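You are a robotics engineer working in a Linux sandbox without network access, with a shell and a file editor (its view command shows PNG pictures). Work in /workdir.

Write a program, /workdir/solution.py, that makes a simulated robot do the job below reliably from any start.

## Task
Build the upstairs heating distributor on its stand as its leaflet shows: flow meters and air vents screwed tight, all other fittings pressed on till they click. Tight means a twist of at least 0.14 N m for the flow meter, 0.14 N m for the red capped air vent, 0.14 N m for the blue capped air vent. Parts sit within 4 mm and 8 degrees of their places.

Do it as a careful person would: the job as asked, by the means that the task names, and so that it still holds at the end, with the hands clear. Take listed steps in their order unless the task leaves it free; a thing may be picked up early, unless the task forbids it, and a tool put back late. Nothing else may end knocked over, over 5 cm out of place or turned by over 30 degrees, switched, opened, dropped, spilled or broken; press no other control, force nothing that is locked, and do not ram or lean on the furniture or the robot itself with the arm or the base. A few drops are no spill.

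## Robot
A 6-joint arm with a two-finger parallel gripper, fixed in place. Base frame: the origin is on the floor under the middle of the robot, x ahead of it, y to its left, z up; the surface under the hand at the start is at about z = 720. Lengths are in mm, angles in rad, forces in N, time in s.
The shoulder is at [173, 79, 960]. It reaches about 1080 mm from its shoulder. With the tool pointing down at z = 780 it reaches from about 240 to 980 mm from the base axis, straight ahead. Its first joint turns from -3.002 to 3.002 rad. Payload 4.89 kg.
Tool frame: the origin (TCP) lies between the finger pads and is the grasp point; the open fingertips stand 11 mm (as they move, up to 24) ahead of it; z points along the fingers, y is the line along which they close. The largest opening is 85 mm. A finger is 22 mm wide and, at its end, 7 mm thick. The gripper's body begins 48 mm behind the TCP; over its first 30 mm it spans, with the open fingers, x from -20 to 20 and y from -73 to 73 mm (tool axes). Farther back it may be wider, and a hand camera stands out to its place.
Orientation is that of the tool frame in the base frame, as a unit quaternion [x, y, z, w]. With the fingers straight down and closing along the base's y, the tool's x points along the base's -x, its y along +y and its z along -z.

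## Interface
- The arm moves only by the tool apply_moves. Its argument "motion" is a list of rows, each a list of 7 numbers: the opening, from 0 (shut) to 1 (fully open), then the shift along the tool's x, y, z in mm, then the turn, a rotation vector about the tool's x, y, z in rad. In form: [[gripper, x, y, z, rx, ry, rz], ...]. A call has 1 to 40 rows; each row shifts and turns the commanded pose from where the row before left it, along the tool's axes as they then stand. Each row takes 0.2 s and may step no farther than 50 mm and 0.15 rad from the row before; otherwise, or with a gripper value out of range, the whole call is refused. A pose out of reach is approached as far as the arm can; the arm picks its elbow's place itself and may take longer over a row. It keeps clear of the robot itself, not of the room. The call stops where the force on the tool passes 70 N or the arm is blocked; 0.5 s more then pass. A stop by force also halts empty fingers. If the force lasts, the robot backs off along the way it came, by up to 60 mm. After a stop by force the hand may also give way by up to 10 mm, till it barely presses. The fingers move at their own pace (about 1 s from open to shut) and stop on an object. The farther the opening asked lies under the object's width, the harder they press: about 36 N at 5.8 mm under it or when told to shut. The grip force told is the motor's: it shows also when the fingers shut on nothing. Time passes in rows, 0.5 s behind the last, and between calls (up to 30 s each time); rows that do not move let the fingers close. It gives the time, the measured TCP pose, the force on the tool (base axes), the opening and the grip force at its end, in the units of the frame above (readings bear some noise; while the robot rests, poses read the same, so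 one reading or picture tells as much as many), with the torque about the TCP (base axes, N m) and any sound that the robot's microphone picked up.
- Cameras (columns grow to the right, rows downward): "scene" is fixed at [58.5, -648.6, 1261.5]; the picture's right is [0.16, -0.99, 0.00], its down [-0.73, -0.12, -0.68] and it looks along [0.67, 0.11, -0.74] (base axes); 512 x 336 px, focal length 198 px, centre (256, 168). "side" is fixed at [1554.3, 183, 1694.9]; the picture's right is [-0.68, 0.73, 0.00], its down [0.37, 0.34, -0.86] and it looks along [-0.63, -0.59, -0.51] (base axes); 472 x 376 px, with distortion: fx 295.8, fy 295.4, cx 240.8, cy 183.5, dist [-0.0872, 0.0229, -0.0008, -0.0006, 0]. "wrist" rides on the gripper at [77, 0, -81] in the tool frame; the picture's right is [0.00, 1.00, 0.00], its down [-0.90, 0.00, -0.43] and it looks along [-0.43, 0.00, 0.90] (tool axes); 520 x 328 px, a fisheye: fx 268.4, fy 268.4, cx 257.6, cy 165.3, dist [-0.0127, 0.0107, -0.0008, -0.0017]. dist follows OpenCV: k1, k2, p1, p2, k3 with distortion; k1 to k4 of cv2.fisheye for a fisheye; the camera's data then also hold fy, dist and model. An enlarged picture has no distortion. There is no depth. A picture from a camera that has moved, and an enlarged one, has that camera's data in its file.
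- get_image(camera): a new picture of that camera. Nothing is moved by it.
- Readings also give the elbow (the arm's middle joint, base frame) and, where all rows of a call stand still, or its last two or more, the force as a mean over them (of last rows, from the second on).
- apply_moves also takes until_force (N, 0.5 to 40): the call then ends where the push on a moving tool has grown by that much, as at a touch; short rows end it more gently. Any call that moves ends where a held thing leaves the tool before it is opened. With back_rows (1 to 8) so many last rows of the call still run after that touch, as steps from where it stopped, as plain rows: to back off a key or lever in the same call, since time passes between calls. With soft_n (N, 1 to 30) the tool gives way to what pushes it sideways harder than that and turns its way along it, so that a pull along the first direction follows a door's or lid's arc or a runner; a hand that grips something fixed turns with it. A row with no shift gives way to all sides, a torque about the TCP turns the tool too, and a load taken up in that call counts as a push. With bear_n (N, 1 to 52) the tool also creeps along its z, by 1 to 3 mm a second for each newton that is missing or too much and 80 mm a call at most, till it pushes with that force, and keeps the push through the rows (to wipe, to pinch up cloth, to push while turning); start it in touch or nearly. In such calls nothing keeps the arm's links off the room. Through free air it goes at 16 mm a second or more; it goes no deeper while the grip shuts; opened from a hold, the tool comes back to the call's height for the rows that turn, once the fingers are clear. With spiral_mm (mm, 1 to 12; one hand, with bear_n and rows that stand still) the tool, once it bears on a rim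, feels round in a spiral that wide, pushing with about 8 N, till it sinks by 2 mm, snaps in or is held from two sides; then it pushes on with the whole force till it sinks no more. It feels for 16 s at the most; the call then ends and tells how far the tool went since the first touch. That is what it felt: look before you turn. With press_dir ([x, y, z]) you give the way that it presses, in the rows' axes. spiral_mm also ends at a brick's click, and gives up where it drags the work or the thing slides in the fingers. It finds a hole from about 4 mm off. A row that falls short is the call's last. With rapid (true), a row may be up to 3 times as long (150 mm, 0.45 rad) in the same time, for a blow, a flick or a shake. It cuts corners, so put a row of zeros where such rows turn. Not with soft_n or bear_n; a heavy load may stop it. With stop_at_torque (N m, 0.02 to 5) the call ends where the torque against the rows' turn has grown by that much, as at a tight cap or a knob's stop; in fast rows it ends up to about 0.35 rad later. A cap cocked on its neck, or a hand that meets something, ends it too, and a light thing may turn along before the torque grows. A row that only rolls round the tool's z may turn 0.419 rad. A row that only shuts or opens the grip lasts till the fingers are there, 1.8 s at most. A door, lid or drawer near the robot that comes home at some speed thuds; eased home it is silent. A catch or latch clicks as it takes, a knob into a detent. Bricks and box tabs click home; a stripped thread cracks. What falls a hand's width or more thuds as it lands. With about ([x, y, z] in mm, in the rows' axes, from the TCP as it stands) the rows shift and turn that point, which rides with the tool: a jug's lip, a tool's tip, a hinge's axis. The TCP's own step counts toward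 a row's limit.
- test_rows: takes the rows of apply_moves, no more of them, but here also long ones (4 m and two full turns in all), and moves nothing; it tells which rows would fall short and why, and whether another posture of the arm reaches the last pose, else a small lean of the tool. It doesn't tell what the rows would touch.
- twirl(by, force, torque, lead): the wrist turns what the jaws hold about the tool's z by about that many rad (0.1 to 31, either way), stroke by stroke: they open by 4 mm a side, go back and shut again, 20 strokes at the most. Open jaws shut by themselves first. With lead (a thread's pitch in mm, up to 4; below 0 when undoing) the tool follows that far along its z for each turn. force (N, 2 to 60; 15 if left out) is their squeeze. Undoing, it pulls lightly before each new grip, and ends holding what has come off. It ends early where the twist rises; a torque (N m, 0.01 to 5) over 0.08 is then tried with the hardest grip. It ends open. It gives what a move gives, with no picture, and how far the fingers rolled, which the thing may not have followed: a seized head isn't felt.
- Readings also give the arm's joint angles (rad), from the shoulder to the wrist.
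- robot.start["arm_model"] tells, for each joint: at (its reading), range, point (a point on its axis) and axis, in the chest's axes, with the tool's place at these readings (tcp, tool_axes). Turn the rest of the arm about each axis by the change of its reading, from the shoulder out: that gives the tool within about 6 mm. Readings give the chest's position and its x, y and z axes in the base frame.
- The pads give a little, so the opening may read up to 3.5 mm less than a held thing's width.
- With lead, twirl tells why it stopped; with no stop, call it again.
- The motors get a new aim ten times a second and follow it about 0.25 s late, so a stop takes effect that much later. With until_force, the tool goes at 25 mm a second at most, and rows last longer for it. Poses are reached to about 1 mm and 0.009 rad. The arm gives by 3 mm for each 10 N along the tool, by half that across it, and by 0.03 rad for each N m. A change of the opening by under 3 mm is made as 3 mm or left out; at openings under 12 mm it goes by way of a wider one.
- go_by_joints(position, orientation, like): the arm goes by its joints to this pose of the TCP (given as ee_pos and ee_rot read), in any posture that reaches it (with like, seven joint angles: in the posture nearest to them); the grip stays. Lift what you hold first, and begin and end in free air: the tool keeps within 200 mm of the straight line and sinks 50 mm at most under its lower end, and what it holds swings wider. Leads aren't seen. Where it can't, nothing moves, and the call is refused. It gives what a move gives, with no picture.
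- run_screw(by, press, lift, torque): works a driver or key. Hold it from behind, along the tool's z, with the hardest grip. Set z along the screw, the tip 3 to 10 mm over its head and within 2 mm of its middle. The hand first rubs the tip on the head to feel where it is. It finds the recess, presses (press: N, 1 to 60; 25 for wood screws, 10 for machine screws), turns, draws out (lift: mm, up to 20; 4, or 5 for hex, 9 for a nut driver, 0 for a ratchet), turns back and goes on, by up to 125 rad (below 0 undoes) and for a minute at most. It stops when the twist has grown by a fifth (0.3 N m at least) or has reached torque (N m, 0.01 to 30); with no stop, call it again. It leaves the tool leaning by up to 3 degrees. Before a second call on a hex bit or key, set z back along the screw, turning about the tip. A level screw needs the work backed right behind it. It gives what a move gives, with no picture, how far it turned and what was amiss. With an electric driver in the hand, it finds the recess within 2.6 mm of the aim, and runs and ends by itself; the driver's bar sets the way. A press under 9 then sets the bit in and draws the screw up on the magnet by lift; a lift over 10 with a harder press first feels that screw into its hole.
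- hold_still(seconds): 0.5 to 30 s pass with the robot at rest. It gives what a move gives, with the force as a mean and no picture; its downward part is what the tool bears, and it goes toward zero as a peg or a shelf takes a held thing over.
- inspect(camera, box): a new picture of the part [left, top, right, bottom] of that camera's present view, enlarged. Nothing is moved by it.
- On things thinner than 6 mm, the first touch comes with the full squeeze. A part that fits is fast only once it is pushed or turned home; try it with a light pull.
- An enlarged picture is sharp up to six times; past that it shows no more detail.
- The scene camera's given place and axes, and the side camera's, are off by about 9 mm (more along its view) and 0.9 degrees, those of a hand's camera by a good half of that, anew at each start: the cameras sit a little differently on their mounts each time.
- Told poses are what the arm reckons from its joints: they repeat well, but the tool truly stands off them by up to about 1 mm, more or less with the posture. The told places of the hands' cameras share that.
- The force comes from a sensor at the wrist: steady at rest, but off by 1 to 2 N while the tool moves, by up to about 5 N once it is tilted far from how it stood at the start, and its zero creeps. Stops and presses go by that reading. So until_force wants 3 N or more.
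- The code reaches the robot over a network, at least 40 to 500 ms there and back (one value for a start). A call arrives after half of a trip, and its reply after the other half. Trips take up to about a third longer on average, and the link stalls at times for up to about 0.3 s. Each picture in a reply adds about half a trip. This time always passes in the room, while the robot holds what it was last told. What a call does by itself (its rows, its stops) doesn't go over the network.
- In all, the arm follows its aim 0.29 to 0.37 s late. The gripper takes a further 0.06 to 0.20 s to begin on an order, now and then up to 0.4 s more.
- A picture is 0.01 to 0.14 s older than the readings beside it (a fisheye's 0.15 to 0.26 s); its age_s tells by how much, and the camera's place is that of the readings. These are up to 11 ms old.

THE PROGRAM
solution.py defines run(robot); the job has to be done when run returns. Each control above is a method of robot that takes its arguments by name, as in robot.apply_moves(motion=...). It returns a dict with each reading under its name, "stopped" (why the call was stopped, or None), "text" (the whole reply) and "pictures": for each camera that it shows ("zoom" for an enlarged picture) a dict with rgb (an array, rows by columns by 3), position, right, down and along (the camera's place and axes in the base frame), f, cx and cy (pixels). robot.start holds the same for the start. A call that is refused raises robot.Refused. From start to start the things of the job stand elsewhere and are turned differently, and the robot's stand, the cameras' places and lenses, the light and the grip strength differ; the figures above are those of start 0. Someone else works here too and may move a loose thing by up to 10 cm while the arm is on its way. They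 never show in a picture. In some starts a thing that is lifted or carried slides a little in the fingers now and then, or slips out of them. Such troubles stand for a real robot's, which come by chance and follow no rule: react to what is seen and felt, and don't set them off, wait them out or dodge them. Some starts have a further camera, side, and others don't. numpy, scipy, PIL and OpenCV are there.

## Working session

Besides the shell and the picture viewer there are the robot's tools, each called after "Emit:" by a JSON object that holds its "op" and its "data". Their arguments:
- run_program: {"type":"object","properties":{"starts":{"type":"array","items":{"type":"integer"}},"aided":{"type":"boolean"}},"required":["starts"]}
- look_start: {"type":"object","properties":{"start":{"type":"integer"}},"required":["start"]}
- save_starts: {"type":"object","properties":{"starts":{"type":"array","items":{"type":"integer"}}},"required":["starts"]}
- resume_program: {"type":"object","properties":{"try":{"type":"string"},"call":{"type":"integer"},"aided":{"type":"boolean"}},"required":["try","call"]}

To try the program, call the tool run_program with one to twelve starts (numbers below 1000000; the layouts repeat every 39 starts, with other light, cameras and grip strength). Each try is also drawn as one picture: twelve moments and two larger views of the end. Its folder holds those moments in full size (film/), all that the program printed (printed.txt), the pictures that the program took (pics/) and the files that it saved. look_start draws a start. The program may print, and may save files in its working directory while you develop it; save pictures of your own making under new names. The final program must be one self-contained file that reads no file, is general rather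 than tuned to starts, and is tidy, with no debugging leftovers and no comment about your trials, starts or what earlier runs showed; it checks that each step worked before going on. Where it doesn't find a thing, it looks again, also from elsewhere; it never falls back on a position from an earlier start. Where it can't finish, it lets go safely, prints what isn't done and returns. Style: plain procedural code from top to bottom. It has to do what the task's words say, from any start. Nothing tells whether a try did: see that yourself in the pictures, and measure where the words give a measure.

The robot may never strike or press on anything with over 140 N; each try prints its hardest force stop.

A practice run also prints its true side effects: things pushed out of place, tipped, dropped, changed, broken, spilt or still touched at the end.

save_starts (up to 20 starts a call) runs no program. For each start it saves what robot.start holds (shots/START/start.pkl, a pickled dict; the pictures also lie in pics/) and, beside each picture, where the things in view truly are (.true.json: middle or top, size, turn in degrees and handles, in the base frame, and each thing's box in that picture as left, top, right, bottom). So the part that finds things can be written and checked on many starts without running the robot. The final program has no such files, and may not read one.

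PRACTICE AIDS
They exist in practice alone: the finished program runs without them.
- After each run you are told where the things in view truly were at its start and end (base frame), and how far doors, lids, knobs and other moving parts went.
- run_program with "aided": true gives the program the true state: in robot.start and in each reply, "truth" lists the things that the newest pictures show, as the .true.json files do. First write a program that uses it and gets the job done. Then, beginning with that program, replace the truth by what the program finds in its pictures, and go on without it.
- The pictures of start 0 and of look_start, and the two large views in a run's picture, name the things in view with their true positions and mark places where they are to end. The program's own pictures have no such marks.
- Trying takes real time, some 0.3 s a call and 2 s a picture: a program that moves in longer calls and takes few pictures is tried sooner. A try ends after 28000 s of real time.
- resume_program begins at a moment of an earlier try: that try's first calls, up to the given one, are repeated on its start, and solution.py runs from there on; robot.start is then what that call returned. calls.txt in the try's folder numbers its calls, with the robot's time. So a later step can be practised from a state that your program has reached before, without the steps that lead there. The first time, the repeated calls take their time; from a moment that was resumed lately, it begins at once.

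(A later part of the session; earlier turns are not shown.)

```bash
cd /workdir && cat src/c_vision.py
```

```text
# -------------------------------------------------------------------------------------------------------- vision

EDGE = 5            # a millimetre of matching outline counts as much as this many square millimetres of paint

# The pitches at which each family can come to rest, the most usual first, and the paints that give the kinds away.
PITCHES = {'clip': (0, np.pi / 2, np.pi), 'vent': (np.pi / 2, 0), 'meter': (np.pi / 2, 0, 102 * DEG),
           'actuator': (np.pi / 2, 0, np.pi), 'handle': (np.pi / 2, 0, np.pi), 'dial': (0, np.pi / 2, np.pi, 64 * DEG)}
SEED_PAINTS = {RED: ('meter', 'red vent', 'red handle'), BLUE: ('blue vent', 'blue handle'), BLACK: ('clip',),
               WHITE: ('actuator', 'red dial', 'blue dial')}


def new_view(picture):
    """A picture with its camera, its paints and the hand's pose and opening at the time."""
    told = np.eye(4)
    told[:3, :3] = Rotation.from_matrix(np.c_[picture['right'], picture['down'], picture['along']]).as_matrix()
    told[:3, 3] = picture['position']
    lens = np.array([[picture['f'], 0, picture['cx'] - .5], [0, picture['f'], picture['cy'] - .5], [0, 0, 1]])
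    rgb = np.ascontiguousarray(picture['rgb'], np.uint8)
    paints = paints_of(rgb, picture['f'] / max(told[2, 3] - TOP, 100))
    return SimpleNamespace(rgb=rgb, told=told, lens=lens, paints=paints, tool=S.tool, width=S.width)


def paints_of(rgb, scale):
    """How much each pixel looks like each paint, from 0 to 100, judged against the green of the table near it."""
    smooth = cv2.GaussianBlur(rgb.astype(np.float32), (0, 0), .8)
    r, g, b = np.log(smooth + 6).transpose(2, 0, 1)
    green, warm = 2 * g - r - b, r - b
    glare = ramp(smooth[..., 0], 225, 240) * ramp(r - g, -.01, .01)
    greenish = (green > .14) & (green < .55) & (g > 3.7) & (glare < .5)
    if S.tint is None:      # the table is the coolest of all that is greenish
        S.tint = [.25, np.quantile(np.append(warm[greenish], .15), .3), 5]
    table = greenish & (abs(warm - S.tint[1]) < .12)
    if table.mean() > .08:
        S.tint = [np.median(value[table]) for value in (green, warm, g)]
    window = (int(80 * scale),) * 2
    level = (cv2.blur(g * table, window) + .02 * S.tint[2]) / (cv2.blur(table.astype(np.float32), window) + .02)
    red = ramp(-green, .05, .22) * ramp(r - g, .06, .14)
    green, light = green / S.tint[0], g - level
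    bright = np.maximum(ramp(light, .25, .4), glare)
    faded = S.tint[1] * (1 - bright)        # a colour cast fades where the picture is bright
    warm = warm - warm.clip(np.minimum(faded, S.tint[1]), np.maximum(faded, S.tint[1]))
    plain = (1 - ramp(abs(warm), .13, .26)) * (1 - red)
    neutral = plain * (1 - ramp(green - .15 * ramp(-light, .1, .4), .35, .7))
    dark = (1 - ramp(light, -1.05, -.7)) * (1 - ramp(abs(warm), .25, .45))
    paints = np.zeros(g.shape + (8,), np.float32)
    paints[..., GREEN] = (plain - neutral) * (1 - dark) * (1 - bright)
    paints[..., RED] = red
    paints[..., BLUE] = ramp(-warm, .16, .36)
    paints[..., BRASS] = np.maximum(ramp(warm, .13, .26), glare * ramp(warm, -.04, .04)) * (1 - red)
    paints[..., WHITE] = np.maximum(neutral * (.6 * ramp(light, -.7, -.3) + .4 * ramp(light, 0, .2)), plain * bright)
    paints[..., GREY] = neutral * ramp(light, -1.2, -.8) * (1 - .6 * ramp(light, 0, .2))
    paints[..., BLACK] = np.maximum(neutral * (1 - .45 * ramp(light, -.35, -.1) - .55 * ramp(light, -.08, .1)), dark)
    paints[..., ANY] = .5 - .5 * paints[..., GREEN]
    return (100 * paints).astype(np.int8)


def camera(view):
    return view.told @ S.mount_fix


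def pixels(view, points):
    seen = placed(inv(camera(view)), points) @ view.lens.T
    return seen[..., :2] / np.maximum(seen[..., 2:], 1)


def rays(view, uv):
    return unit(np.c_[uv, np.ones(len(uv))] @ inv(view.lens).T @ camera(view)[:3, :3].T)


def outline(view, solids, grow=0):
    """Which pixels of a view the solids cover."""
    mask = np.zeros(view.rgb.shape[:2], np.uint8)
    for corners, _ in solids:
        fill(mask, pixels(view, corners), 1)
    return cv2.dilate(mask, np.ones((2 * grow + 1, 2 * grow + 1), np.uint8)) > 0


def hand_outline(view):
    return outline(view, solids_of(hand_shape(view.width), view.tool), int(view.lens[0, 0] / 90))


def sample(view, image, points):
    """An image's values at the pixels where a view sees the points (rows by columns by 3); 0 outside."""
    uv = pixels(view, points).astype(np.float32)
    return cv2.remap(image.astype(np.float32), uv[..., 0], uv[..., 1], cv2.INTER_LINEAR)


def edges_of(rgb, scale):
    """How much of an edge lies between each pixel and its neighbour below, and its neighbour to the right."""
    blur = max(.6, scale / 3)
    smooth = cv2.GaussianBlur(np.log(rgb + np.float32(25)), (0, 0), blur)
    down, right = (norm(np.diff(smooth, axis=axis, append=smooth.take([-1], axis)), axis=2) for axis in (0, 1))
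    slope = np.hypot(down, right) + 1e-6
    strength = slope / (slope + .2 / (blur + .6)) - .2
    return strength * down / slope, strength * right / slope


def off_ground(view):
    """Which pixels of a view look past the table's edge, or at something large that stands on it."""
    plane = (view.lens @ (inv(camera(view)) @ S.map_pose)[:3])[:, [0, 1, 3]] * (CELL, CELL, 1)
    return cv2.warpPerspective(S.ground.astype(np.uint8), plane, view.rgb.shape[1::-1]) == 0


def evidence(view, shape, pose, others, margin):
    """The part of a view around a shape: its edges, and each pixel's gain if a paint covers what is expected there."""
    corners = placed(pose, np.vstack([corners for corners, _ in shape]))
    eye = camera(view)[:3, 3]
    scale = view.lens[0, 0] / norm(corners.mean(0) - eye)
    uv = pixels(view, corners)
    size = np.array(view.rgb.shape[1::-1])
    low = np.clip(uv.min(0) - margin * scale, 0, size - 2).astype(int)
    high = np.clip(uv.max(0) + margin * scale, low + 2, size).astype(int)
    window = np.s_[low[1]:high[1], low[0]:high[0]]
    ground, floor = np.full(view.rgb.shape[:2], GREEN, np.uint8), corners[:, 2].min() + 13
    for solid, paint in sorted(others, key=top_of):
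        if solid[:, 2].max() < floor:
            fill(ground, pixels(view, solid), paint)
    ground = ground[window][..., None]
    paints = view.paints[window].astype(np.int16)
    expected = np.take_along_axis(paints, ground, 2)
    gain = np.zeros(paints.shape[:2] + (9,), np.int16)
    gain[..., :ANY] = paints[..., :ANY] - expected - (100 - expected - paints[..., :ANY]).clip(0) // 4
    gain[..., ANY] = ((50 - 1.5 * expected) * (ground == GREEN))[..., 0]
    if shape is SHAPES['actuator']:     # its small blue spot tells best which way it points
        gain[..., BLUE] = 5 * (paints[..., BLUE] - 35)
    if others:
        unknown = off_ground(view)[window] & (ground[..., 0] == GREEN)
        gain[unknown, WHITE:], paints[unknown] = 0, 0
    shown = ~(hand_outline(view) | outline(view, [solid for solid in others if top_of(solid) > floor], 1))[window]
    own = sorted({paint for _, paint in shape} - {ANY, GREY})
    return SimpleNamespace(gain=(gain * shown[..., None]).ravel(), shown=shown,
                           cells=np.arange(0, gain.size, 9).reshape(shown.shape),
                           edges=[edge * shown for edge in edges_of(view.rgb[window], scale)],
                           alike=(paints * (np.arange(8) != ground))[..., own].max(-1),
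                           eye=eye, lens=view.lens @ inv(camera(view))[:3], low=low, scale=scale)


def drawing(patch, shape, pose):
    """The paints that a shape would show in a patch of a view; 8 where it doesn't reach."""
    image = np.full(patch.cells.shape, 8, np.uint8)
    lens, eye = patch.lens @ pose, (patch.eye - pose[:3, 3]) @ pose[:3, 2]
    for corners, paint in sorted(shape, key=lambda solid: -abs(solid[0][0, 2] + solid[0][-1, 2] - 2 * eye)):
        seen = corners @ lens[:, :3].T + lens[:, 3]
        fill(image, seen[:, :2] / seen[:, 2:] - patch.low, paint)
    return image


def score(patches, shape, pose):
    """How well a shape's paints and edges match the patches, in square millimetres."""
    total = 0
    for patch in patches:
        image = drawing(patch, shape, pose)
        down, right = patch.edges
        edges = down[:-1][image[1:] != image[:-1]].sum() + right[:, :-1][image[:, 1:] != image[:, :-1]].sum()
        total += patch.gain.take(patch.cells + image).sum() / 100 / patch.scale ** 2 + EDGE * edges / patch.scale
    return total


def quality(patches, shape, pose):
    """How well a shape explains the views: inside its outline and round it, where its paints must end; up to 1 each."""
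    inside, around, area = [np.zeros(1)], [np.zeros(1)], 0
    for patch in patches:
        image = drawing(patch, shape, pose)
        gap = cv2.distanceTransform((image == 8).astype(np.uint8), cv2.DIST_L2, 3) / patch.scale
        inside.append(patch.gain.take(patch.cells + image)[(image < ANY) & patch.shown])
        around.append(100 - patch.alike[(gap > 2) & (gap < 6) & patch.shown])
        area += (image < ANY).sum()
    inside, around = np.concatenate(inside), np.concatenate(around)
    return inside.sum() / max(len(inside), area / 2) / 100, around.mean() / 100


def fit(patches, shape, pose, step, finest, free=(0, 1, 5), axes=np.eye(3)):
    """Shifts (0, 1, 2) and turns (3, 4, 5) a shape along and about the axes till it matches the patches best."""
    corners = np.vstack([corners for corners, _ in shape])
    centre, lever = (corners.min(0) + corners.max(0)) / 2, np.ptp(corners, axis=0).max() / 3
    best = score(patches, shape, pose)
    for _ in range(60):
        moved = False
        for way, sign in product(free, (1, -1)):
            trial = pose.copy()
            if way < 3:
                trial[:3, 3] += sign * step * axes[:, way]
            else:
                trial[:3, :3] = Rotation.from_rotvec(sign * step / lever * axes[:, way - 3]).as_matrix() @ pose[:3, :3]
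                trial[:3, 3] += (pose - trial)[:3, :3] @ centre
            value = score(patches, shape, trial)
            if value > best:
                best, pose, moved = value, trial, True
        if not moved:
            step /= 2
            if step < finest:
                break
    return pose, best


def crossing(a, b, uv_a, uv_b):
    """Where the rays through matching pixels of two views come closest, and by how much they miss each other."""
    eye_a, eye_b, ray_a, ray_b = camera(a)[:3, 3], camera(b)[:3, 3], rays(a, uv_a), rays(b, uv_b)
    across = np.cross(ray_a, ray_b)
    square = (across ** 2).sum(1) + 1e-9
    along = (np.cross(eye_b - eye_a, ray_b) * across).sum(1) / square
    return eye_a + ray_a * along[:, None], across @ (eye_b - eye_a) / np.sqrt(square)


def calibrate(views):
    """Finds how the camera sits on the wrist: rays to the same feature must meet, on the table if it lies there."""
    sift = cv2.SIFT_create(900, contrastThreshold=.012, enable_precise_upscale=True)
    features = [sift.detectAndCompute(cv2.cvtColor(view.rgb, cv2.COLOR_RGB2GRAY), np.uint8(~hand_outline(view)))
                for view in views]
    pairs = []
    for (a, (spots_a, looks_a)), (b, (spots_b, looks_b)) in combinations(zip(views, features), 2):
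        if min(len(spots_a), len(spots_b)) < 20 or not 60 < norm((a.told - b.told)[:3, 3]) < 420:
            continue
        matches = [m for m, n in cv2.BFMatcher().knnMatch(looks_a, looks_b, k=2) if m.distance < .7 * n.distance]
        if len(matches) >= 12:
            uv_a = np.array([spots_a[m.queryIdx].pt for m in matches])
            uv_b = np.array([spots_b[m.trainIdx].pt for m in matches])
            points, miss = crossing(a, b, uv_a, uv_b)
            good = (abs(miss) < 25) & (points[:, 2] > TOP - 70) & (points[:, 2] < TOP + 280)
            pairs.append((a, b, uv_a[good], uv_b[good]))

    if not pairs:
        return np.inf

    def misses(fix, levelling):
        S.mount_fix = frame(*fix)
        points, miss = map(np.concatenate, zip(*[crossing(*pair) for pair in pairs]))
        height = points[:, 2] - TOP
        return np.r_[miss, levelling * np.where(height < 6, height, height - 12.2).clip(-5, 5)]

    fix = np.zeros(6)
    for width, levelling in ((3, 0), (1, 0), (.4, .15)):
        fix = least_squares(misses, fix, loss='cauchy', f_scale=width, x_scale=[1, 1, 1, .003, .003, .003],
                            args=(levelling,), ftol=1e-5).x
    return np.median(abs(np.split(misses(fix, 0), 2)[0]))


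def blobs(mask):
    """Middle, direction, length and width of each patch of a map."""
    count, labels = cv2.connectedComponents(mask.astype(np.uint8))
    found = []
    for label in range(1, count):
        points = np.argwhere(labels == label)[:, ::-1] * CELL
        if len(points) > 8:
            spread, axes = np.linalg.eigh(np.cov(points.T))
            found.append((points.mean(0), axes[:, 1], *np.sqrt(12 * spread[::-1].clip(0))))
    return found


def plane_under(view):
    """A grid of points under a view, at the height of the stand's board."""
    x, y = np.meshgrid(*camera(view)[:2, 3, None] + np.arange(-750, 750, CELL))
    return np.dstack([x, y, np.full(x.shape, TOP + 12)])


def spot_stand(view):
    """The stand's rough pose from its red and its blue label, or None."""
    plane = plane_under(view)
    labels = []
    for paint in (RED, BLUE):
        mask = cv2.morphologyEx((sample(view, view.paints[..., paint], plane) > 25).astype(np.uint8),
                                cv2.MORPH_CLOSE, np.ones((7, 7), np.uint8))
        labels.append([(centre + plane[0, 0, :2], way) for centre, way, length, width in blobs(mask)
                       if 45 < length < 100 and width < 32])
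    best, stand = .35, None
    for (red, red_way), (blue, blue_way) in product(*labels):
        across = unit(red - blue)
        if abs(norm(red - blue) - 83) < 12 and abs(across @ red_way) + abs(across @ blue_way) < .4:
            pose = frame(*(red - 12 * across), TOP, np.arctan2(-across[0], across[1]))
            patches = [evidence(view, STAND, pose, [], 30)]
            pose = fit(patches, STAND, pose, 4, 1)[0]
            if quality(patches, STAND, pose)[0] > best:
                best, stand = quality(patches, STAND, pose)[0], pose
    return stand


def fit_bar(kind, pose, views, free):
    """A bar's pose, and how well it matches: by the rings and studs of its ports, or by all of it if it has rolled."""
    rolled = abs(pose[2, 1]) > ROLLED
    marks = bar_as_seen(kind, pose) if rolled else SHAPES[kind][:8]
    patches = [evidence(view, marks, pose, [], 16) for view in views]
    pose = fit(patches, marks, pose, 2, .05, free, levelled(pose)[:3, :3])[0]
    return pose, quality(patches, marks, pose)[0]


def bar_guesses(kind, views):
    """Rough poses of a bar: upright by its row of four rings, 50 mm apart at their true height; rolled by a stripe."""
    upright, rolled = [], []
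    for view, height in product(views, (46, 70, 95, 120)):
        mask = sample(view, view.paints[..., SHAPES[kind][0][1]], S.grid + height * UP) > 40
        found = blobs(cv2.morphologyEx(mask.astype(np.uint8), cv2.MORPH_CLOSE, np.ones((5, 5), np.uint8)))
        rings = np.array([centre for centre, _, length, _ in found if 14 < length < 42]).reshape(-1, 2)
        for a, b in combinations(rings, 2):
            if abs(norm(a - b) - 150) < 7 and all(norm(rings - c, axis=1).min() < 8 for c in np.linspace(a, b, 4)):
                upright += [frame(*(a + b) / 2, height - 34, np.arctan2(*(b - a)[::-1]) + half) for half in (0, np.pi)]
        for centre, way, length, width in blobs(mask):
            if abs(length - 185) < 25 and width < 22:
                rolled += [frame(*centre, height - 8, np.arctan2(*way[::-1]) + half, 0, side * roll * DEG)
                           @ frame(0, -16 * side, -16) for half, side, roll in product((0, np.pi), (1, -1), (67, 113))]
    return [[S.map_pose @ pose for pose in poses] for poses in (upright, rolled) if poses]


def spot_bar(kind, views):
    """A loose bar's pose, or None."""
    found = [(.17, None)]
    for guesses in bar_guesses(kind, views):
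        near = best_views(views, np.median([placed(pose, [(0, 0, 30)])[0] for pose in guesses], 0), 4)
        if not near:
            continue
        patches = [evidence(view, SHAPES[kind], frame(*guesses[0][:3, 3]), [], 260) for view in near]
        guesses = sorted(guesses, key=lambda guess: -score(patches, bar_as_seen(kind, guess), guess))[:4]
        pose = max((fit(patches, bar_as_seen(kind, guess), guess, 4, 1, range(6), levelled(guess)[:3, :3])
                    for guess in guesses), key=lambda fitted: fitted[1])[0]
        free, match = fit_bar(kind, pose, near, range(6))
        found.append((match, free))
        if abs(pose[2, 1]) < ROLLED:
            level, match = fit_bar(kind, levelled(pose), near, (0, 1, 2, 5))
            found.append((match + .1 * (match > .17), level))
        if max(match for match, _ in found) > .17:
            break
    return max(found, key=lambda entry: entry[0])[1]


def best_views(views, point, count):
    """The views that show a point most closely and steeply, clear of the hand and of the picture's edges."""
    ranked = []
    for view in views:
        ray = camera(view)[:3, 3] - point
        uv = pixels(view, point + 35 * np.array([[0, 0, 0], [1, 0, 0], [-1, 0, 0], [0, 1, 0], [0, -1, 0]])).astype(int)
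        if (uv >= 0).all() and (uv < view.rgb.shape[1::-1]).all() and not hand_outline(view)[uv[:, 1], uv[:, 0]].any():
            line = point + np.linspace(.2, .8, 25)[:, None] * ray
            if (line[:, 2] - TOP > S.clutter[cells_of(line)]).all():
                ranked.append((unit(ray)[2] ** 3 * np.sqrt(view.lens[0, 0] / norm(ray)), len(ranked), view))
    return [view for _, _, view in sorted(ranked, reverse=True)[:count]]


def stereo_points(a, b):
    """The surface points that two neighbouring views agree on."""
    eye_a, eye_b = camera(a), camera(b)
    baseline, right = norm((eye_b - eye_a)[:3, 3]), unit((eye_b - eye_a)[:3, 3])
    down = unit(np.cross((eye_a + eye_b)[:3, 2], right))
    axes = np.c_[right, down, np.cross(right, down)]
    lens = np.array([[330, 0, 540], [0, 330, 330], [0, 0, 1.]])
    images = [cv2.warpPerspective(view.rgb * ~hand_outline(view)[..., None],
                                  lens @ axes.T @ eye[:3, :3] @ inv(view.lens), (880, 660))
              for view, eye in ((a, eye_a), (b, eye_b))]
    matcher = cv2.StereoSGBM_create(0, 16 * int(baseline / 9.6 + 1), 5, P1=600, P2=3200, disp12MaxDiff=1,
                                    preFilterCap=31, uniquenessRatio=12, speckleWindowSize=200, speckleRange=2,
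                                    mode=cv2.STEREO_SGBM_MODE_SGBM_3WAY)
    shift = matcher.compute(*images) / 16
    v, u = np.nonzero((shift > 20) & (cv2.erode(images[0].max(2), np.ones((7, 7), np.uint8)) > 0))
    depth = 330 * baseline / shift[v, u]
    return eye_a[:3, 3] + (np.c_[u, v, np.ones(len(u))] @ inv(lens).T * depth[:, None]) @ axes.T


def bare_table(view, points):
    """For each point (rows by columns by 3), whether the view sees the table's green through it."""
    return sample(view, cv2.erode(((view.paints[..., GREEN] > 75) & ~hand_outline(view)).astype(np.uint8),
                                  np.ones((2, 2), np.uint8)), points) > .99


def map_clutter(views):
    """Maps the height of all that stands on the table, and where the table is bare."""
    heights = [np.zeros(S.grid.shape[:2], np.float32)] * 2
    for a, b in zip(views, views[1:]):
        if 50 < norm((a.told - b.told)[:3, 3]) < 190 and norm(turn_between(a.told, b.told)) < .7:
            points = stereo_points(a, b)
            points = points[(points[:, 2] > TOP + 6) & (points[:, 2] < TOP + 330)]
            points = np.resize(points, (len(points) // 100 + 1, 100, 3))
            points = points[sum(bare_table(view, points) for view in views) == 0]
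            heights.append(np.zeros_like(heights[0]))
            np.maximum.at(heights[-1], cells_of(points), points[:, 2] - TOP)
    near = [cv2.dilate(height, np.ones((3, 3), np.uint8)) for height in heights]
    agreed = [height * (sum((abs(other - height) < 6 + height / 15) & (other > 0) for other in near) >= 2)
              for height in heights]
    S.clutter = cv2.morphologyEx(np.max(agreed, 0), cv2.MORPH_CLOSE, np.ones((3, 3), np.uint8))
    tall = cv2.morphologyEx(S.clutter * (S.clutter > 70), cv2.MORPH_CLOSE, np.ones((13, 13), np.uint8))
    S.bare = sum(bare_table(view, S.grid) for view in views) >= 1
    S.bare = cv2.morphologyEx(S.bare.astype(np.uint8), cv2.MORPH_CLOSE, np.ones((3, 3), np.uint8)) > 0
    patches = cv2.connectedComponents(cv2.erode(S.bare.astype(np.uint8), np.ones((5, 5), np.uint8)))[1]
    table = np.zeros(S.bare.shape, np.uint8)
    fill(table, np.argwhere((patches > 0) & (np.bincount(patches.ravel())[patches] > 1500))[:, ::-1], 1)
    S.table = table > 0
    S.bare &= S.table
    S.ground = S.table & (cv2.morphologyEx(S.bare.astype(np.uint8), cv2.MORPH_CLOSE, np.ones((33, 33), np.uint8)) > 0)
    S.clutter = np.max([S.clutter, tall, np.float32(25) * (S.table & ~S.bare)], 0)
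    S.clutter[(gap_to(height_map(solids_of(STAND, S.stand)) > 0) < 10) & (S.clutter < 110)] = 0
    S.clutter[distance_out(S.grid) < 215] = 0


def map_leaflets():
    """Maps each steep flat slope in the clutter as a whole board, from its foot to its top edge."""
    count, labels = cv2.connectedComponents(((S.clutter > 70) & S.table).astype(np.uint8))
    cells = np.dstack([*np.indices(labels.shape), np.ones(labels.shape)])
    for tall in (labels == label for label in range(1, count) if (labels == label).sum() > 500):
        plane = least_squares(lambda plane: cells[tall] @ plane - S.clutter[tall], (0, 0, 150), loss='soft_l1').x
        slope, along = (cells @ plane).astype(np.float32), cells @ (-plane[1], plane[0], 0)
        flat = tall & (abs(slope - S.clutter) < 8)
        if flat.sum() > .5 * tall.sum() and norm(plane[:2]) > CELL:
            ends, top = np.quantile(along[flat], (.001, .999)), np.quantile(slope[flat], .998)
            board = (along == along.clip(*ends)) & (slope == slope.clip(0, top))
            S.clutter[board] = S.leaflets[board] = slope[board]
            S.ground[board] = S.bare[board] = False


def map_other_work():
    """Glass and thin things escape the stereo views, so a crowded area far from the stand counts as tall."""
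    foreign = (S.clutter > 0) & S.table & (norm(S.grid - S.stand[:3, 3], axis=-1) > 530)
    inside = gap_to(gap_to(foreign) > 200) > 208
    S.clutter[inside], S.bare[inside] = S.clutter[inside].clip(145), False


def seeds(views, paint):
    """Points over the table where the views show a lump of a paint, with bare table near it and nothing known on it."""
    total, weight, green = np.zeros((3,) + S.grid.shape[:2], np.float32)
    plane = np.dstack([S.grid[..., :2], level_under(S.grid) + 20])
    solids = known_solids()[1:]
    for view in views:
        shown = ~hand_outline(view) & ~outline(view, solids)
        trust = sample(view, shown, plane) * unit(camera(view)[:3, 3] - plane)[..., 2] ** 16
        total += trust * sample(view, view.paints[..., paint], plane)
        green += trust * sample(view, np.maximum(view.paints[..., GREEN], view.paints[..., BRASS]), plane)
        weight += trust
    lumps = cv2.GaussianBlur(total / (weight + 1e-4), (0, 0), 6 / CELL)
    peaks = (lumps > 20) & (lumps == cv2.dilate(lumps, np.ones((11, 11), np.uint8))) & (S.clutter < 70)
    peaks &= (cv2.blur(green, (33, 33)) > 25 * cv2.blur(weight, (33, 33))) & (gap_to(S.table) < 15)
    peaks &= norm(plane - S.stand[:3, 3], axis=-1) < 680
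    return plane[peaks]


def anchor_of(kind):
    """The middle of the paint by which a kind is spotted, in its own axes."""
    paint = next(paint for paint, kinds in SEED_PAINTS.items() if kind in kinds)
    return next(corners.mean(0) for corners, own in SHAPES[kind] if own == paint)


def match_part(kind, seed, views, others, likely=None):
    """The resting pose of a kind that fits the views best near a seed. A likely pitch wins a close contest."""
    shape, pitches = SHAPES[kind], PITCHES[family(kind)]
    likely = pitches[0] if likely is None else likely
    level = level_under([seed])[0]
    patches = [evidence(view, shape, resting(kind, *seed[:2], 0, 0, level), others, 40) for view in views]
    fits = []
    for pitch in pitches:
        spins = 1 if pitch % np.pi == 0 and family(kind) not in ('clip', 'handle') else 16
        guesses = resting(kind, 0, 0, np.arange(spins) * np.pi / 8, pitch, level)
        guesses[:, :2, 3] += seed[:2] - placed(guesses, [anchor_of(kind)])[:, 0, :2]
        usual = abs(pitch - likely) < .1
        for alike in np.array_split(guesses, min(spins, 4 if usual else 2)):
            pose, value = fit(patches, shape, max(alike, key=lambda guess: score(patches, shape, guess)), 3, .7)
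            fits.append((value * (1 if usual else .9), len(fits), pose))
    pose, value = fit(patches, shape, max(fits)[2], .7, .12)
    (inside, around), value = quality(patches, shape, pose), value / len(views)
    remote = ramp(norm((pose - S.stand)[:3, 3]), 450, 650)
    trust = (min(value / 1300, 1) + inside + 4 * around - 2 - remote) * (inside > .2) * (around > .7)
    return SimpleNamespace(kind=kind, pose=pose, score=value, trust=trust, views=len(views), quality=(inside, around))


def match_on_seat(part, seat, views):
    """The pose that fits the views best for a fitting that stands on or over a seat, and how well it fits."""
    shape = SHAPES[part.kind]
    patches = [evidence(view, shape, seat, known_solids(part), 20) for view in views]
    pose = fit(patches, shape, seat @ frame(z=3), 2, .2, (0, 1, 2))[0]
    return pose, quality(patches, shape, pose)[0] * (norm((pose - seat)[:2, 3]) < 6)


def along_needle(kind, pose, views):
    """A part's pose; that of an upright dial is turned so that its x runs along its red needle."""
    if family(kind) != 'dial' or pose[2, 2] < .9:
        return pose
    turns, radii = np.meshgrid(np.arange(360) * DEG, np.arange(4, 12))
    face = placed(pose, np.dstack([radii * np.cos(turns), radii * np.sin(turns), np.full(radii.shape, 28)]))
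    red = sum(sample(view, (view.rgb[..., 0] + 9.) / (view.rgb[..., 1] + 9.), face) for view in views).sum(0)
    return pose @ frame(yaw=np.convolve(np.tile(red, 3), np.hanning(15), 'same')[360:720].argmax() * DEG)


def spot_fittings(views, wary):
    """Gives poses to the missing fittings that the views show. Wary, it asks more where a close look has found none."""
    missing = [part for part in S.parts if part.pose is None]
    others, found = known_solids(), []
    for paint, kinds in SEED_PAINTS.items():
        kinds = [kind for kind in kinds if any(part.kind == kind for part in missing)]
        for seed in seeds(views, paint) if kinds else []:
            near = best_views(views, seed, 3)
            found += [match_part(kind, seed, near, others) for kind in kinds if near]
    distinct, beside_tall = [], gap_to(S.clutter > 150) < 15
    for match in sorted(found, key=lambda match: -match.score):
        doubt = .3 * sum(norm(middle(match) - place) < 25 for place in S.refuted)
        if (match.trust > 2.5 + wary * doubt and not beside_tall[cells_of(middle(match))]
                and all(norm(middle(match) - middle(other)) > 22 for other in distinct)):
            match.trust -= doubt + .4 * (match.views == 1)
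            distinct.append(match)
    for match in sorted(distinct, key=lambda match: -match.trust):
        for part in missing:
            if part.kind == match.kind and part.pose is None:
                part.pose = match.pose
                break
    return [middle(match) for match in distinct if not any(part.pose is match.pose for part in missing)]
```

```bash
cd /workdir && cat src/d_motion.py src/e_plan.py
```

```text
# -------------------------------------------------------------------------------------------------------- motion

def note(reply, aim=None):
    """Keeps a reply's readings, and the pose that the next rows start from. Raises if the load is gone."""
    S.reply, S.width = reply, reply['width']
    S.heard += ' '.join(line for line in reply['text'].splitlines() if line.startswith('heard'))
    S.tool = frame(*reply['ee_pos'])
    S.tool[:3, :3] = Rotation.from_quat(reply['ee_rot']).as_matrix()
    S.aim = S.tool.copy()
    if aim is not None and not reply['stopped']:
        S.aim[:3, :3] = S.tool[:3, :3] @ Rotation.from_rotvec(turn_between(S.tool, aim).clip(-.007, .007)).as_matrix()
        S.aim[:3, 3] += (aim - S.tool)[:3, 3].clip(-.7, .7)
    if S.held and (S.width < S.opening + 2.5 or 'left the tool' in (reply['stopped'] or '')):
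        part, S.held = S.held, None
        part.pose, part.last_seen = None, S.tool[:3, 3]
        raise RuntimeError(f'the {part.kind} left the fingers')


def follow(poses, **options):
    """Moves the tool through the poses and tells whether something stopped it."""
    for first in range(0, len(poses), 40):
        batch = poses[first:first + 40]
        steps = inv(np.concatenate([[S.aim], batch[:-1]])) @ batch
        turns = Rotation.from_matrix(steps[:, :3, :3]).as_rotvec()
        rows = np.c_[np.full(len(batch), S.opening / 85), steps[:, :3, 3], turns]
        note(S.robot.apply_moves(motion=rows.tolist(), **options), None if 'bear_n' in options else batch[-1])
        if S.reply['stopped'] or hindered():
            return True
    return False


def hindered():
    """Whether the arm's links met something in the last call, or its reach ended."""
    return any(sign in S.reply['text'] for sign in ('leant on', 'blocked', 'out of reach'))


def move_freely(poses):
    """Follows a way through free air. If something is in it, the arm goes back along it a little and raises."""
    way = np.concatenate([[S.aim], poses])
    if follow(poses) or norm((S.tool - poses[-1])[:3, 3]) > 6:
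        reached = norm((way - S.tool)[:, :3] * (100, 100, 100, 1), axis=(1, 2)).argmin()
        follow(in_steps(posture_of(np.concatenate([[S.aim], way[:max(reached, 1)][::-1][:4]])), 47, .14))
        raise RuntimeError('something was in the way of the arm')


def grip(opening):
    S.opening = min(opening, 85)
    follow(S.aim[None])


def sweep(goal):
    """Goes directly to a pose, where nothing can be in the way."""
    move_freely(in_steps(posture_of(np.array([S.aim, goal])), 47, .14))


def travel(goal):
    """Goes to a pose on a way that is clear of all that is mapped."""
    S.heading_for = goal
    map_room()
    load = placed(S.hold, load_points(S.held.kind)) if S.held else None
    chain = route(S.aim, goal, max(S.width, S.opening), load)
    if chain is None:
        raise RuntimeError('there is no clear way for the arm')
    move_freely(in_steps(chain, 47, .14))


def way_up(tools):
    """The steepest direction along the faces of the pads."""
    closing = tools[..., :3, 1]
    return unit(UP - closing * closing[..., 2:])


def backed_off(tools, distance):
    poses = tools + np.zeros(np.shape(distance) + (1, 1))
    poses[..., :3, 3] += np.asarray(distance)[..., None] * way_up(tools)
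    return poses


def back_off(distance):
    """Rises along the faces of the pads, gently at first, as far as the arm reaches."""
    poses = backed_off(S.aim, np.r_[3, 9, np.arange(20, distance - 5, 20), distance])
    reached = np.logical_and.accumulate(span_of(posture_of(poses)) < 815)
    if reached[0] and follow(poses[reached]) and S.reply['stopped']:
        raise RuntimeError('the hand could not rise')


def height_over(goal):
    return (S.tool - goal)[:3, 3] @ way_up(goal)


def lower(goal, force, careful, beyond=0.):
    """Lowers the tool to a pose and beyond, the last part slowly, till the force grows. Tells how far above it ends."""
    above = (S.aim - goal)[:3, 3] @ way_up(goal)
    heights = np.r_[np.arange(above - 5, careful, -8), np.arange(min(careful, above - 1.5), -beyond, -1.5), -beyond]
    stopped = follow(backed_off(goal, heights), until_force=force)
    if hindered():
        raise RuntimeError('the arm could not go down')
    S.aim = backed_off(goal, height_over(goal) if stopped else -beyond)
    return height_over(goal)


def aiming(eye, target, heading):
    """The tool pose that puts the camera at an eye, looking at a target, with the picture's top toward a heading."""
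    along, heading = np.broadcast_arrays(unit(target - eye), frame(yaw=heading)[..., :3, 0])
    right = unit(np.cross(along, heading))
    pose = frame(np.zeros(along.shape[:-1]))
    pose[..., :3, :] = np.stack([right, np.cross(along, right), along, eye + 0 * along], -1)
    return pose @ inv(LENS)


def picture(half):
    """An enlarged picture of the middle of the wrist camera's view, once the arm has settled."""
    time.sleep(.5)
    box = [258 - half, max(165 - half, 0), 258 + half, min(165 + half, 328)]
    return new_view(S.robot.inspect(camera='wrist', box=box)['pictures']['zoom'])


def view_from(eye, target, heading, half):
    """A view from high over the table; the eye moves toward the robot or away from it as far as the arm needs."""
    inward = unit((SHOULDER - eye) * (1, 1, 0))
    eyes = eye + np.array(sorted(range(-200, 700, 10), key=abs))[:, None, None] * inward
    postures = posture_of(aiming(eyes, target, heading + np.array([0, .2, -.2])).reshape(-1, 4, 4))
    postures[:, 0] = postures[:, 0].clip(*HEADINGS)
    sweep(tool_at(postures[np.argmax(within_reach(postures) & (span_of(postures) < 797))]))
    return picture(half)


def viewpoint(point, distance, like, slant):
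    """The best tool pose to see a point from a distance, at about a slant and turned about like another, or None."""
    slants, sides, headings = np.meshgrid(np.array([0, 13, 25, 38, 50]) * DEG, *[np.arange(16) * np.pi / 8] * 2)
    ways = frame(yaw=sides.ravel(), pitch=slants.ravel())[:, :3, 2]
    tools = aiming(point + distance * ways, point, headings.ravel())
    sight = point + np.linspace(45, distance, 30)[:, None, None] * ways
    cost = (abs(slants.ravel() / DEG - slant) / 15 + Rotation.from_matrix((inv(like) @ tools)[:, :3, :3]).magnitude()
            + .3 * abs(posture_of(tools)[:, 5] - posture_of(like)[5]) + 4 * (1 - ramp(room_at(sight).min(0), 0, 25)))
    gaps = clearance(tools, 85)
    cost += 4 * (1 - ramp(gaps, 8, 30)) + 99 * (gaps < 8) + ramp(span_of(posture_of(tools)), 770, 813)
    cost += 2 * shunned(tools)
    return tools[cost.argmin()] if cost.min() < 99 else None


def look_at(point, distance, half, like=None, slant=25):
    """A close view of a point, from farther off if the hand has no room."""
    S.opening = 85
    map_room()
    for farther in (0, 60, 120, 200):
        tool = viewpoint(point, distance + farther, S.aim if like is None else like, slant)
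        if tool is not None:
            travel(tool)
            view = picture(half)
            bare = bare_table(view, S.grid) & S.table & (S.clutter < 70)
            S.clutter[bare], S.bare[bare] = 0, True
            return view
    raise RuntimeError('the camera gets no close view')


# ------------------------------------------------------------------------------------------------------ planning

# Where the pads can take each family: the pinch's pose (it closes along its y), its width, the spins about the
# part's axis that it allows, how far the fingertips may go past it, and what it costs. Parts go on by a free one.
ALL_ROUND, BOTH_WAYS = np.arange(24) * 15 * DEG, np.array([0, np.pi])
PINCHES = {
    'bar': [(frame(-35, 0, 16), 32, BOTH_WAYS, (4, 12), 0), (frame(-50, 0, 16, roll=np.pi / 2), 32, BOTH_WAYS, (4,), 3)]
           + [(frame(-50, 0, 16, roll=roll * DEG), 44, BOTH_WAYS, (10, 14), 3) for roll in (45, -45, 55, -55)],
    'clip': [(frame(z=14), 55, BOTH_WAYS, (2, 6, 10), 0), (frame(z=18, yaw=np.pi / 2), 20, BOTH_WAYS, (3, 7), 3)],
    'vent': [(frame(z=25), 30, ALL_ROUND, (2, 6, 12), 0), (frame(z=25, roll=np.pi / 2), 50, BOTH_WAYS, (2, 7), 3)],
    'meter': [(frame(z=21), 26, ALL_ROUND, (1,), 0), (frame(z=21), 26, ALL_ROUND, (6,), -1),
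              (frame(z=29, roll=np.pi / 2), 58, BOTH_WAYS, (2, 7), 3)],
    'actuator': [(frame(z=29), 40, ALL_ROUND, (2, 7, 12), 0),
                 (frame(z=25.75, roll=np.pi / 2), 51.5, BOTH_WAYS, (4, 10), 3)],
    'handle': [(frame(z=15), 54, BOTH_WAYS, (-2, 2, 7), 0), (frame(z=9, yaw=np.pi / 2), 19, BOTH_WAYS, (1, 5), 0),
               (frame(z=8, roll=np.pi / 2), 16, BOTH_WAYS, (2, 6), 3)],
    'dial': [(frame(z=21), 37.5, ALL_ROUND, (2, 8), 0), (frame(z=14, roll=np.pi / 2), 28, BOTH_WAYS, (2, 8), 3)],
}
SCREWED = ('vent', 'meter')
STANDOFF = 60
STROKE = np.arange(-15, 166, 15)        # how far a stroke has pushed a fitting; it starts a little short of it


def access_cost(tools, width, spare):
    """What it costs to come down to each pose with the fingers open by some spare, and to leave again."""
    gaps = clearance(tools, width)
    for height in (0, 15, 35, STANDOFF):
        alive = gaps > -1
        if alive.any():
            gaps[alive] = np.minimum(gaps[alive], clearance(backed_off(tools[alive], height), width + spare))
    lean = np.arccos(-tools[:, 2, 2].clip(-1, 1)) / (45 * DEG)
    stretch = ramp(span_of(posture_of(tools)), 760, 813)
    cost = 6 * (1 - ramp(gaps, 0, 12)) ** 2 + 25 * (gaps < 1.5) + lean ** 2 + 2 * stretch ** 2 + 3 * shunned(tools)
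    return np.where(gaps > -1, cost, np.inf)


def pinches_for(kind, pose):
    """The ways to take a part from above at a pose, whatever lies round it.

    Each has the tool's pose in the part's axes as it comes down, and as it holds. The two differ where a bar that
    is free to roll is met aslant, to spare the arm's reach, and then squares itself between the pads.
    """
    grasps, bar = [], family(kind) == 'bar'
    slant = 35 if abs(pose[2, 1]) > ROLLED else 10 if pose[2, 3] < TOP + 22 else 0
    for pinch, width, spins, depths, extra in PINCHES[family(kind)]:
        leans = np.arange(-slant, slant + 1, 5) * DEG if bar and width == 32 else [0]
        swings = BOTH_WAYS if bar and extra else np.arange(-24, 24) * 7.5 * DEG     # straight between a bar's ports
        spin, swing, depth, lean = (a.ravel() for a in np.meshgrid(spins, swings, depths, leans))
        pads = pinch @ frame(yaw=spin) if bar else frame(yaw=spin) @ pinch
        hand = frame(pitch=swing) @ DOWN @ frame(z=depth - finger_reach(width))
        poses, holds = pads @ frame(roll=lean) @ hand, pads @ hand
        tools = pose @ poses
        tilt = abs(tools[:, 2, 1])
        costs = extra + .25 * (max(depths) - depth) + 25 * tilt ** 2 + 10 * abs(lean)
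        usable = (tools[:, 2, 2] < -np.cos(65 * DEG)) & (tilt < (.72 if bar else .55))
        grasps += [SimpleNamespace(pose=poses[i], held=holds[i], width=width, across=width + 10 * (abs(lean[i]) > .2),
                                   free=not extra, swing=abs(swing[i]), cost=costs[i]) for i in np.flatnonzero(usable)]
    return grasps


def grasps_of(part):
    """The ways to take a part where it is, the cheapest first; none if it lies under something."""
    points = placed(part.pose, (load_points(part.kind) + MIDDLE[part.kind] / 4) / 1.25)
    if S.heights[cells_of(points)].max() > points[:, 2].max() - TOP + 15:
        return []
    grasps = pinches_for(part.kind, part.pose)
    for width in {grasp.across for grasp in grasps}:
        alike = [grasp for grasp in grasps if grasp.across == width]
        tools = part.pose @ np.array([grasp.pose for grasp in alike])
        for grasp, wide, narrow in zip(alike, access_cost(tools, width, 16), access_cost(tools, width, 9) + 1.5):
            grasp.cost, grasp.spare = grasp.cost + min(wide, narrow), 16 if wide < narrow else 9
    return sorted((grasp for grasp in grasps if grasp.cost < np.inf), key=lambda grasp: grasp.cost)


def free_spots(part):
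    """Places of bare table with room round them, near a part and the stand, and what each costs."""
    site = gap_to(height_map(planned_solids(SEATS)) > 0) < 20
    points, gap = S.grid[::4, ::4], gap_to(~S.bare | site | (S.heights > 0))[::4, ::4]
    reach = distance_out(points)
    cost = (norm(points - middle(part), axis=-1) / 250 + norm(points - S.stand[:3, 3], axis=-1) / 400
            + 8 * (1 - ramp(gap, 20, 80)) ** 2 + ((reach - 780).clip(0) / 60) ** 2 + ((480 - reach).clip(0) / 60) ** 2)
    cost[gap < 32] = np.inf
    spots = []
    while len(spots) < 16 and cost.min() < np.inf:
        spot = points.reshape(-1, 3)[cost.argmin()]
        spots.append((*spot[:2], cost.min()))
        cost[norm(points - spot, axis=-1) < 55] = np.inf
    return np.reshape(spots, (-1, 3))


def onward_cost(kind, goals):
    """What it costs at each of several poses, alike but for place and turn, to take a part for its next move."""
    upright = resting(kind, 0, 0, 0, 0)
    most = 1 if goals[0, 2, 2] > .9 else 61
    grasps = [grasp for grasp in pinches_for(kind, goals[0]) if grasp.free and grasp.swing < most * DEG
              and off_table(np.array([goals[0], upright]) @ grasp.pose, grasp.width + 12).all()]
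    grasps = sorted(grasps, key=lambda grasp: grasp.cost)[:16]
    costs = [access_cost(goals @ grasp.pose, grasp.width, 12) + (grasp.swing / (45 * DEG)) ** 2 for grasp in grasps]
    return np.min(costs + [np.full(len(goals), 40.)], 0)


def cheapest(part, grasps, goals, goal_costs, final):
    """The cheapest move of a part to one of the goals by one of the grasps, or None."""
    best = None
    for grasp in grasps:
        bound = best.cost if best else np.inf
        tools = goals @ grasp.held
        hopeful = np.flatnonzero((grasp.cost + goal_costs < bound) & (tools[:, 2, 2] < -np.cos(65 * DEG)))
        if len(hopeful):
            rolls = abs(posture_of(tools[hopeful])[:, 5] - posture_of(part.pose @ grasp.pose)[5])
            costs = grasp.cost + goal_costs[hopeful] + access_cost(tools[hopeful], grasp.width, 9) + .15 * rolls
            if costs.min() < bound:
                goal = goals[hopeful[costs.argmin()]]
                best = SimpleNamespace(part=part, grasp=grasp, goal=goal, cost=costs.min(), final=final)
    return best


def plan_righting(bar, grasps):
    """The move that brings a rolled bar nearer to upright, or None.

    It is put on the rests so that it sinks upright. Failing that, it is leant on their stops, to be taken anew.
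    """
    side, taken, goals, costs = np.sign(bar.pose[2, 1]), height_map(known_solids(bar)) > 0, [], []
    for rest, half, roll in product(S.rests, BOTH_WAYS, np.array([0, 10, 20, 30, 55]) * DEG):
        leant, height = roll > 45 * DEG, 16 * (np.sin(roll) + np.cos(roll))
        goal = rest @ frame(yaw=half) @ frame(0, -20 * side * leant, height, roll=side * roll) @ frame(z=-16)
        under = cells_of(placed(goal, load_points(bar.kind)))
        if not taken[under].any() and S.clutter[under].max() <= 25:
            across = np.array([goal @ grasp.pose for grasp in pinches_for(bar.kind, goal) if grasp.width == 44])
            goals.append(goal)
            costs.append(10 + 8 * roll + (15 + min(*access_cost(across, 44, 9), 40) if leant else 0))
    return cheapest(bar, grasps, np.reshape(goals, (-1, 4, 4)), np.array(costs), False)


def plan(part, seat=None):
    """A part's next move: onto a seat if it stands upright, else to a free spot, nearer to upright if possible."""
    map_room(part)
    kind, grasps, upright = family(part.kind), grasps_of(part), part.pose[2, 2] > .9
    if seat is not None and (upright or kind == 'bar'):
        spins = {'bar': [0], 'dial': [0], 'clip': BOTH_WAYS, 'handle': BOTH_WAYS}.get(kind, ALL_ROUND)
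        most = 1 if kind in SCREWED else 46 if kind == 'bar' else 16
        fitting = [grasp for grasp in grasps if grasp.free and grasp.swing < most * DEG]
        move = cheapest(part, fitting, seat @ frame(yaw=spins), np.zeros(len(spins)), True)
        if move:
            return move
    if kind == 'bar':
        return plan_righting(part, grasps) if abs(part.pose[2, 1]) > ROLLED else None
    spots = free_spots(part)
    if not len(spots) or not grasps:
        return None
    x, y, cost = np.repeat(spots, 12, 0).T
    yaw = np.tile(ALL_ROUND[::2], len(spots))
    options = [(resting(part.kind, x, y, yaw, 0), 10)]
    if part.pose[2, 2] < -.7:
        options = [(resting(part.kind, x, y, yaw, pitch), 20) for pitch in (np.pi / 2, -np.pi / 2)]
    if not upright:
        level = placed(part.pose, CORNERS[part.kind])[:, 2].min()
        options.append((frame(x, y, TOP, yaw) @ frame(*-middle(part)[:2], -level) @ part.pose, 28))
    moves = []
    for goals, extra in options:
        if not moves or min(move.cost for move in moves) > extra + cost.min():
            moves += filter(None, [cheapest(part, grasps, goals, extra + cost + onward_cost(part.kind, goals), False)])
    return min(moves, key=lambda move: move.cost, default=None)


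def hemmed_in(part):
    """Whether a loose fitting will be hard to take once all that comes before its turn is on the stand."""
    turn = max(index for index, seat in enumerate(SEATS) if seat[0] == part.kind)
    planned = planned_solids(SEATS[:turn])
    if family(part.kind) == 'bar' or gap_to(height_map(planned) > 0)[cells_of(middle(part))] > 80:
        return False
    map_room(part, planned=planned)
    return not any(grasp.cost < (8 if part.pose[2, 2] > .9 else 5) for grasp in grasps_of(part))


def lies_far(part):
    """Whether a loose fitting lies farther off than the hand reaches when it points straight down."""
    return family(part.kind) != 'bar' and distance_out(middle(part)) > 925


def plan_fetching(part):
    """The move that fetches a far fitting by hand, or None if the arm gets no good hold of it."""
    move = plan(part)
    return move if move and move.grasp.cost < 12 else None


def courses_of(part):
    """The ways to push a fitting: where it goes, where the pushing face looks, and how unsure that is.

    What lies on its round side rolls away from an oblique face: it goes about along its axis, or the way it rolls.
    """
    x, y, z = part.pose[:3, 2]
    if abs(z) > .7 or family(part.kind) in ('clip', 'handle'):
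        return np.c_[ALL_ROUND, ALL_ROUND, 0 * ALL_ROUND]
    ways = [(veer, skew, (veer / 20) ** 2 + (skew / 9) ** 2) for veer in (0, 25, -25) for skew in range(-12, 13, 6)]
    ways += [(90, 90 + skew, (skew / 25) ** 2) for skew in range(-54, 55, 18)]
    return np.array([(np.arctan2(y, x) + half + course * DEG, np.arctan2(y, x) + half + facing * DEG, doubt)
                     for half in BOTH_WAYS for course, facing, doubt in ways])


def best_stroke(part, starts, ways, costs, width, load=None):
    """The best of several strokes that push a fitting. Each has a start, a way and a cost for each length."""
    centre = middle(part)
    core = centre + .6 * np.r_[[np.zeros(3)], placed(part.pose, CORNERS[part.kind][::5]) - centre]
    core[:, 2] = core[:, 2].clip(level_under([centre])[0] + 8)
    best = SimpleNamespace(cost=np.inf)
    gaps = np.where(within_reach(posture_of(starts)) & (costs.min(1) < 60), 15., -99)
    for length, cost in zip(STROKE, costs.T):
        alive = np.flatnonzero(gaps > 1.5)
        if not len(alive):
            break
        tools, moved = frame(*((length - STROKE[0]) * ways[alive]).T) @ starts[alive], core + length * ways[alive, None]
        for poses in (tools, backed_off(tools, STANDOFF)):
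            gaps[alive] = np.minimum(gaps[alive], clearance(poses, width, load))
        if length >= 30:
            room = np.minimum(room_at(moved).min(1), gap_to(~S.table)[cells_of(moved[:, 0])] - 10)
            gaps[alive[room < 3]] = -99
            totals = (cost[alive] + 6 * (1 - ramp(gaps[alive], 0, 12)) ** 2 + 8 * (1 - ramp(room, 5, 38)) ** 2
                      + 3 * shunned(starts[alive]) + length / 50 + np.where(gaps[alive] > 1.5, 0, np.inf))
            if totals.min() < best.cost:
                index = alive[totals.argmin()]
                best = SimpleNamespace(cost=totals.min(), start=starts[index], way=ways[index], length=length)
    return best


def finger_stroke(part):
    """The best way to push a fitting with the shut fingertips to where it can be taken."""
    courses, centre = courses_of(part), middle(part)
    course, _, doubt = courses[abs(courses[:, 0] - courses[:, 1]) < 15 * DEG].T
    ways = frame(yaw=course)[:, :3, 0]
    behind = centre + ways * (((placed(part.pose, CORNERS[part.kind]) - centre) @ ways.T).min(0)[:, None] - 22)
    leans = [(0, 0), *product(np.arange(8) * np.pi / 4, (15 * DEG, 32 * DEG))]
    options = list(product(leans, np.arange(4) * np.pi / 2, (4, 15)))
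    toward, lean, turn, height = np.array([(*lean, turn, height) for lean, turn, height in options]).T
    tips = frame(0, 0, height + 11 * np.sin(lean), toward, lean) @ frame(yaw=turn - toward)
    hands = tips @ DOWN @ frame(z=-finger_reach(0))
    starts = (frame(*behind[:, :2].T, level_under([centre])[0], course)[:, None] @ hands).reshape(-1, 4, 4)
    map_room()
    blocked = np.min([clearance(backed_off(starts, lift), 0) for lift in (0, 20, STANDOFF)], 0) < 1.5
    map_room(part)
    ends = frame(*(ways[:, None] * STROKE[:, None]).reshape(-1, 3).T) @ part.pose
    onward = onward_cost(part.kind, ends).reshape(len(ways), 1, -1)
    costs = (onward + doubt[:, None, None] + (4 * lean ** 2 + height / 5)[:, None]).reshape(len(starts), -1)
    costs[blocked] = np.inf
    return best_stroke(part, starts, np.repeat(ways, len(hands), 0), costs, 0)


def bar_stroke(part, hold):
    """The best way to draw a fitting nearer with the side of a held bar, whose far end dips down behind it."""
    centre, corners, courses = middle(part), placed(part.pose, CORNERS[part.kind]), courses_of(part)
    courses = courses[np.cos(courses[:, 0] - np.arctan2(*(SHOULDER - centre)[1::-1])) > .25]
    options = product(courses, (1, -1), (-242, 174), np.array([6, 11, 16, 22]) * DEG, np.array([0, 10, 20, 30]) * DEG)
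    course, facing, doubt, side, end, dip, lean = np.array([(*first, *rest) for first, *rest in options]).T
    ways, depths = frame(yaw=course)[:, :3, 0], frame(yaw=facing)[:, :3, 0] @ corners.T
    weights = np.exp(depths.min(1, keepdims=True) - depths)
    contact = weights @ corners[:, :2] / weights.sum(1, keepdims=True)
    gap = 12 + (corners[:, 2].max() - TOP) * np.tan(lean)
    tip = frame(*contact.T, TOP, facing - side * np.pi / 2) @ frame(40 - 65 * dip, -side * gap, 3, 0, dip, -side * lean)
    bar = tip @ frame(y=-16 * side) @ frame(yaw=np.pi * (end < 0)) @ frame(-end)
    too_far = (distance_out(centre + ways[:, None] * STROKE[:, None]) - 945).clip(0)
    costs = (40 * dip ** 2 + 12 * lean ** 2 + doubt)[:, None] + too_far / 5
    return best_stroke(part, bar @ inv(hold), ways, costs, 32, placed(hold, load_points('return bar')))


def plan_raking(bar, part):
    """The best way to take a bar out of its cradles to draw a fitting nearer with it, or None."""
    map_room(bar)
    grasps = {(grasp.held[0, 2].round(2), grasp.held[1, 1].round()): grasp for grasp in grasps_of(bar)[::-1]
              if grasp.swing < 46 * DEG and grasp.cost < 8}
    map_room(bar, part)
    moves = [SimpleNamespace(part=bar, grasp=grasp, cost=grasp.cost + bar_stroke(part, inv(grasp.held)).cost)
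             for grasp in grasps.values()]
    return min((move for move in moves if move.cost < np.inf), key=lambda move: move.cost, default=None)
```

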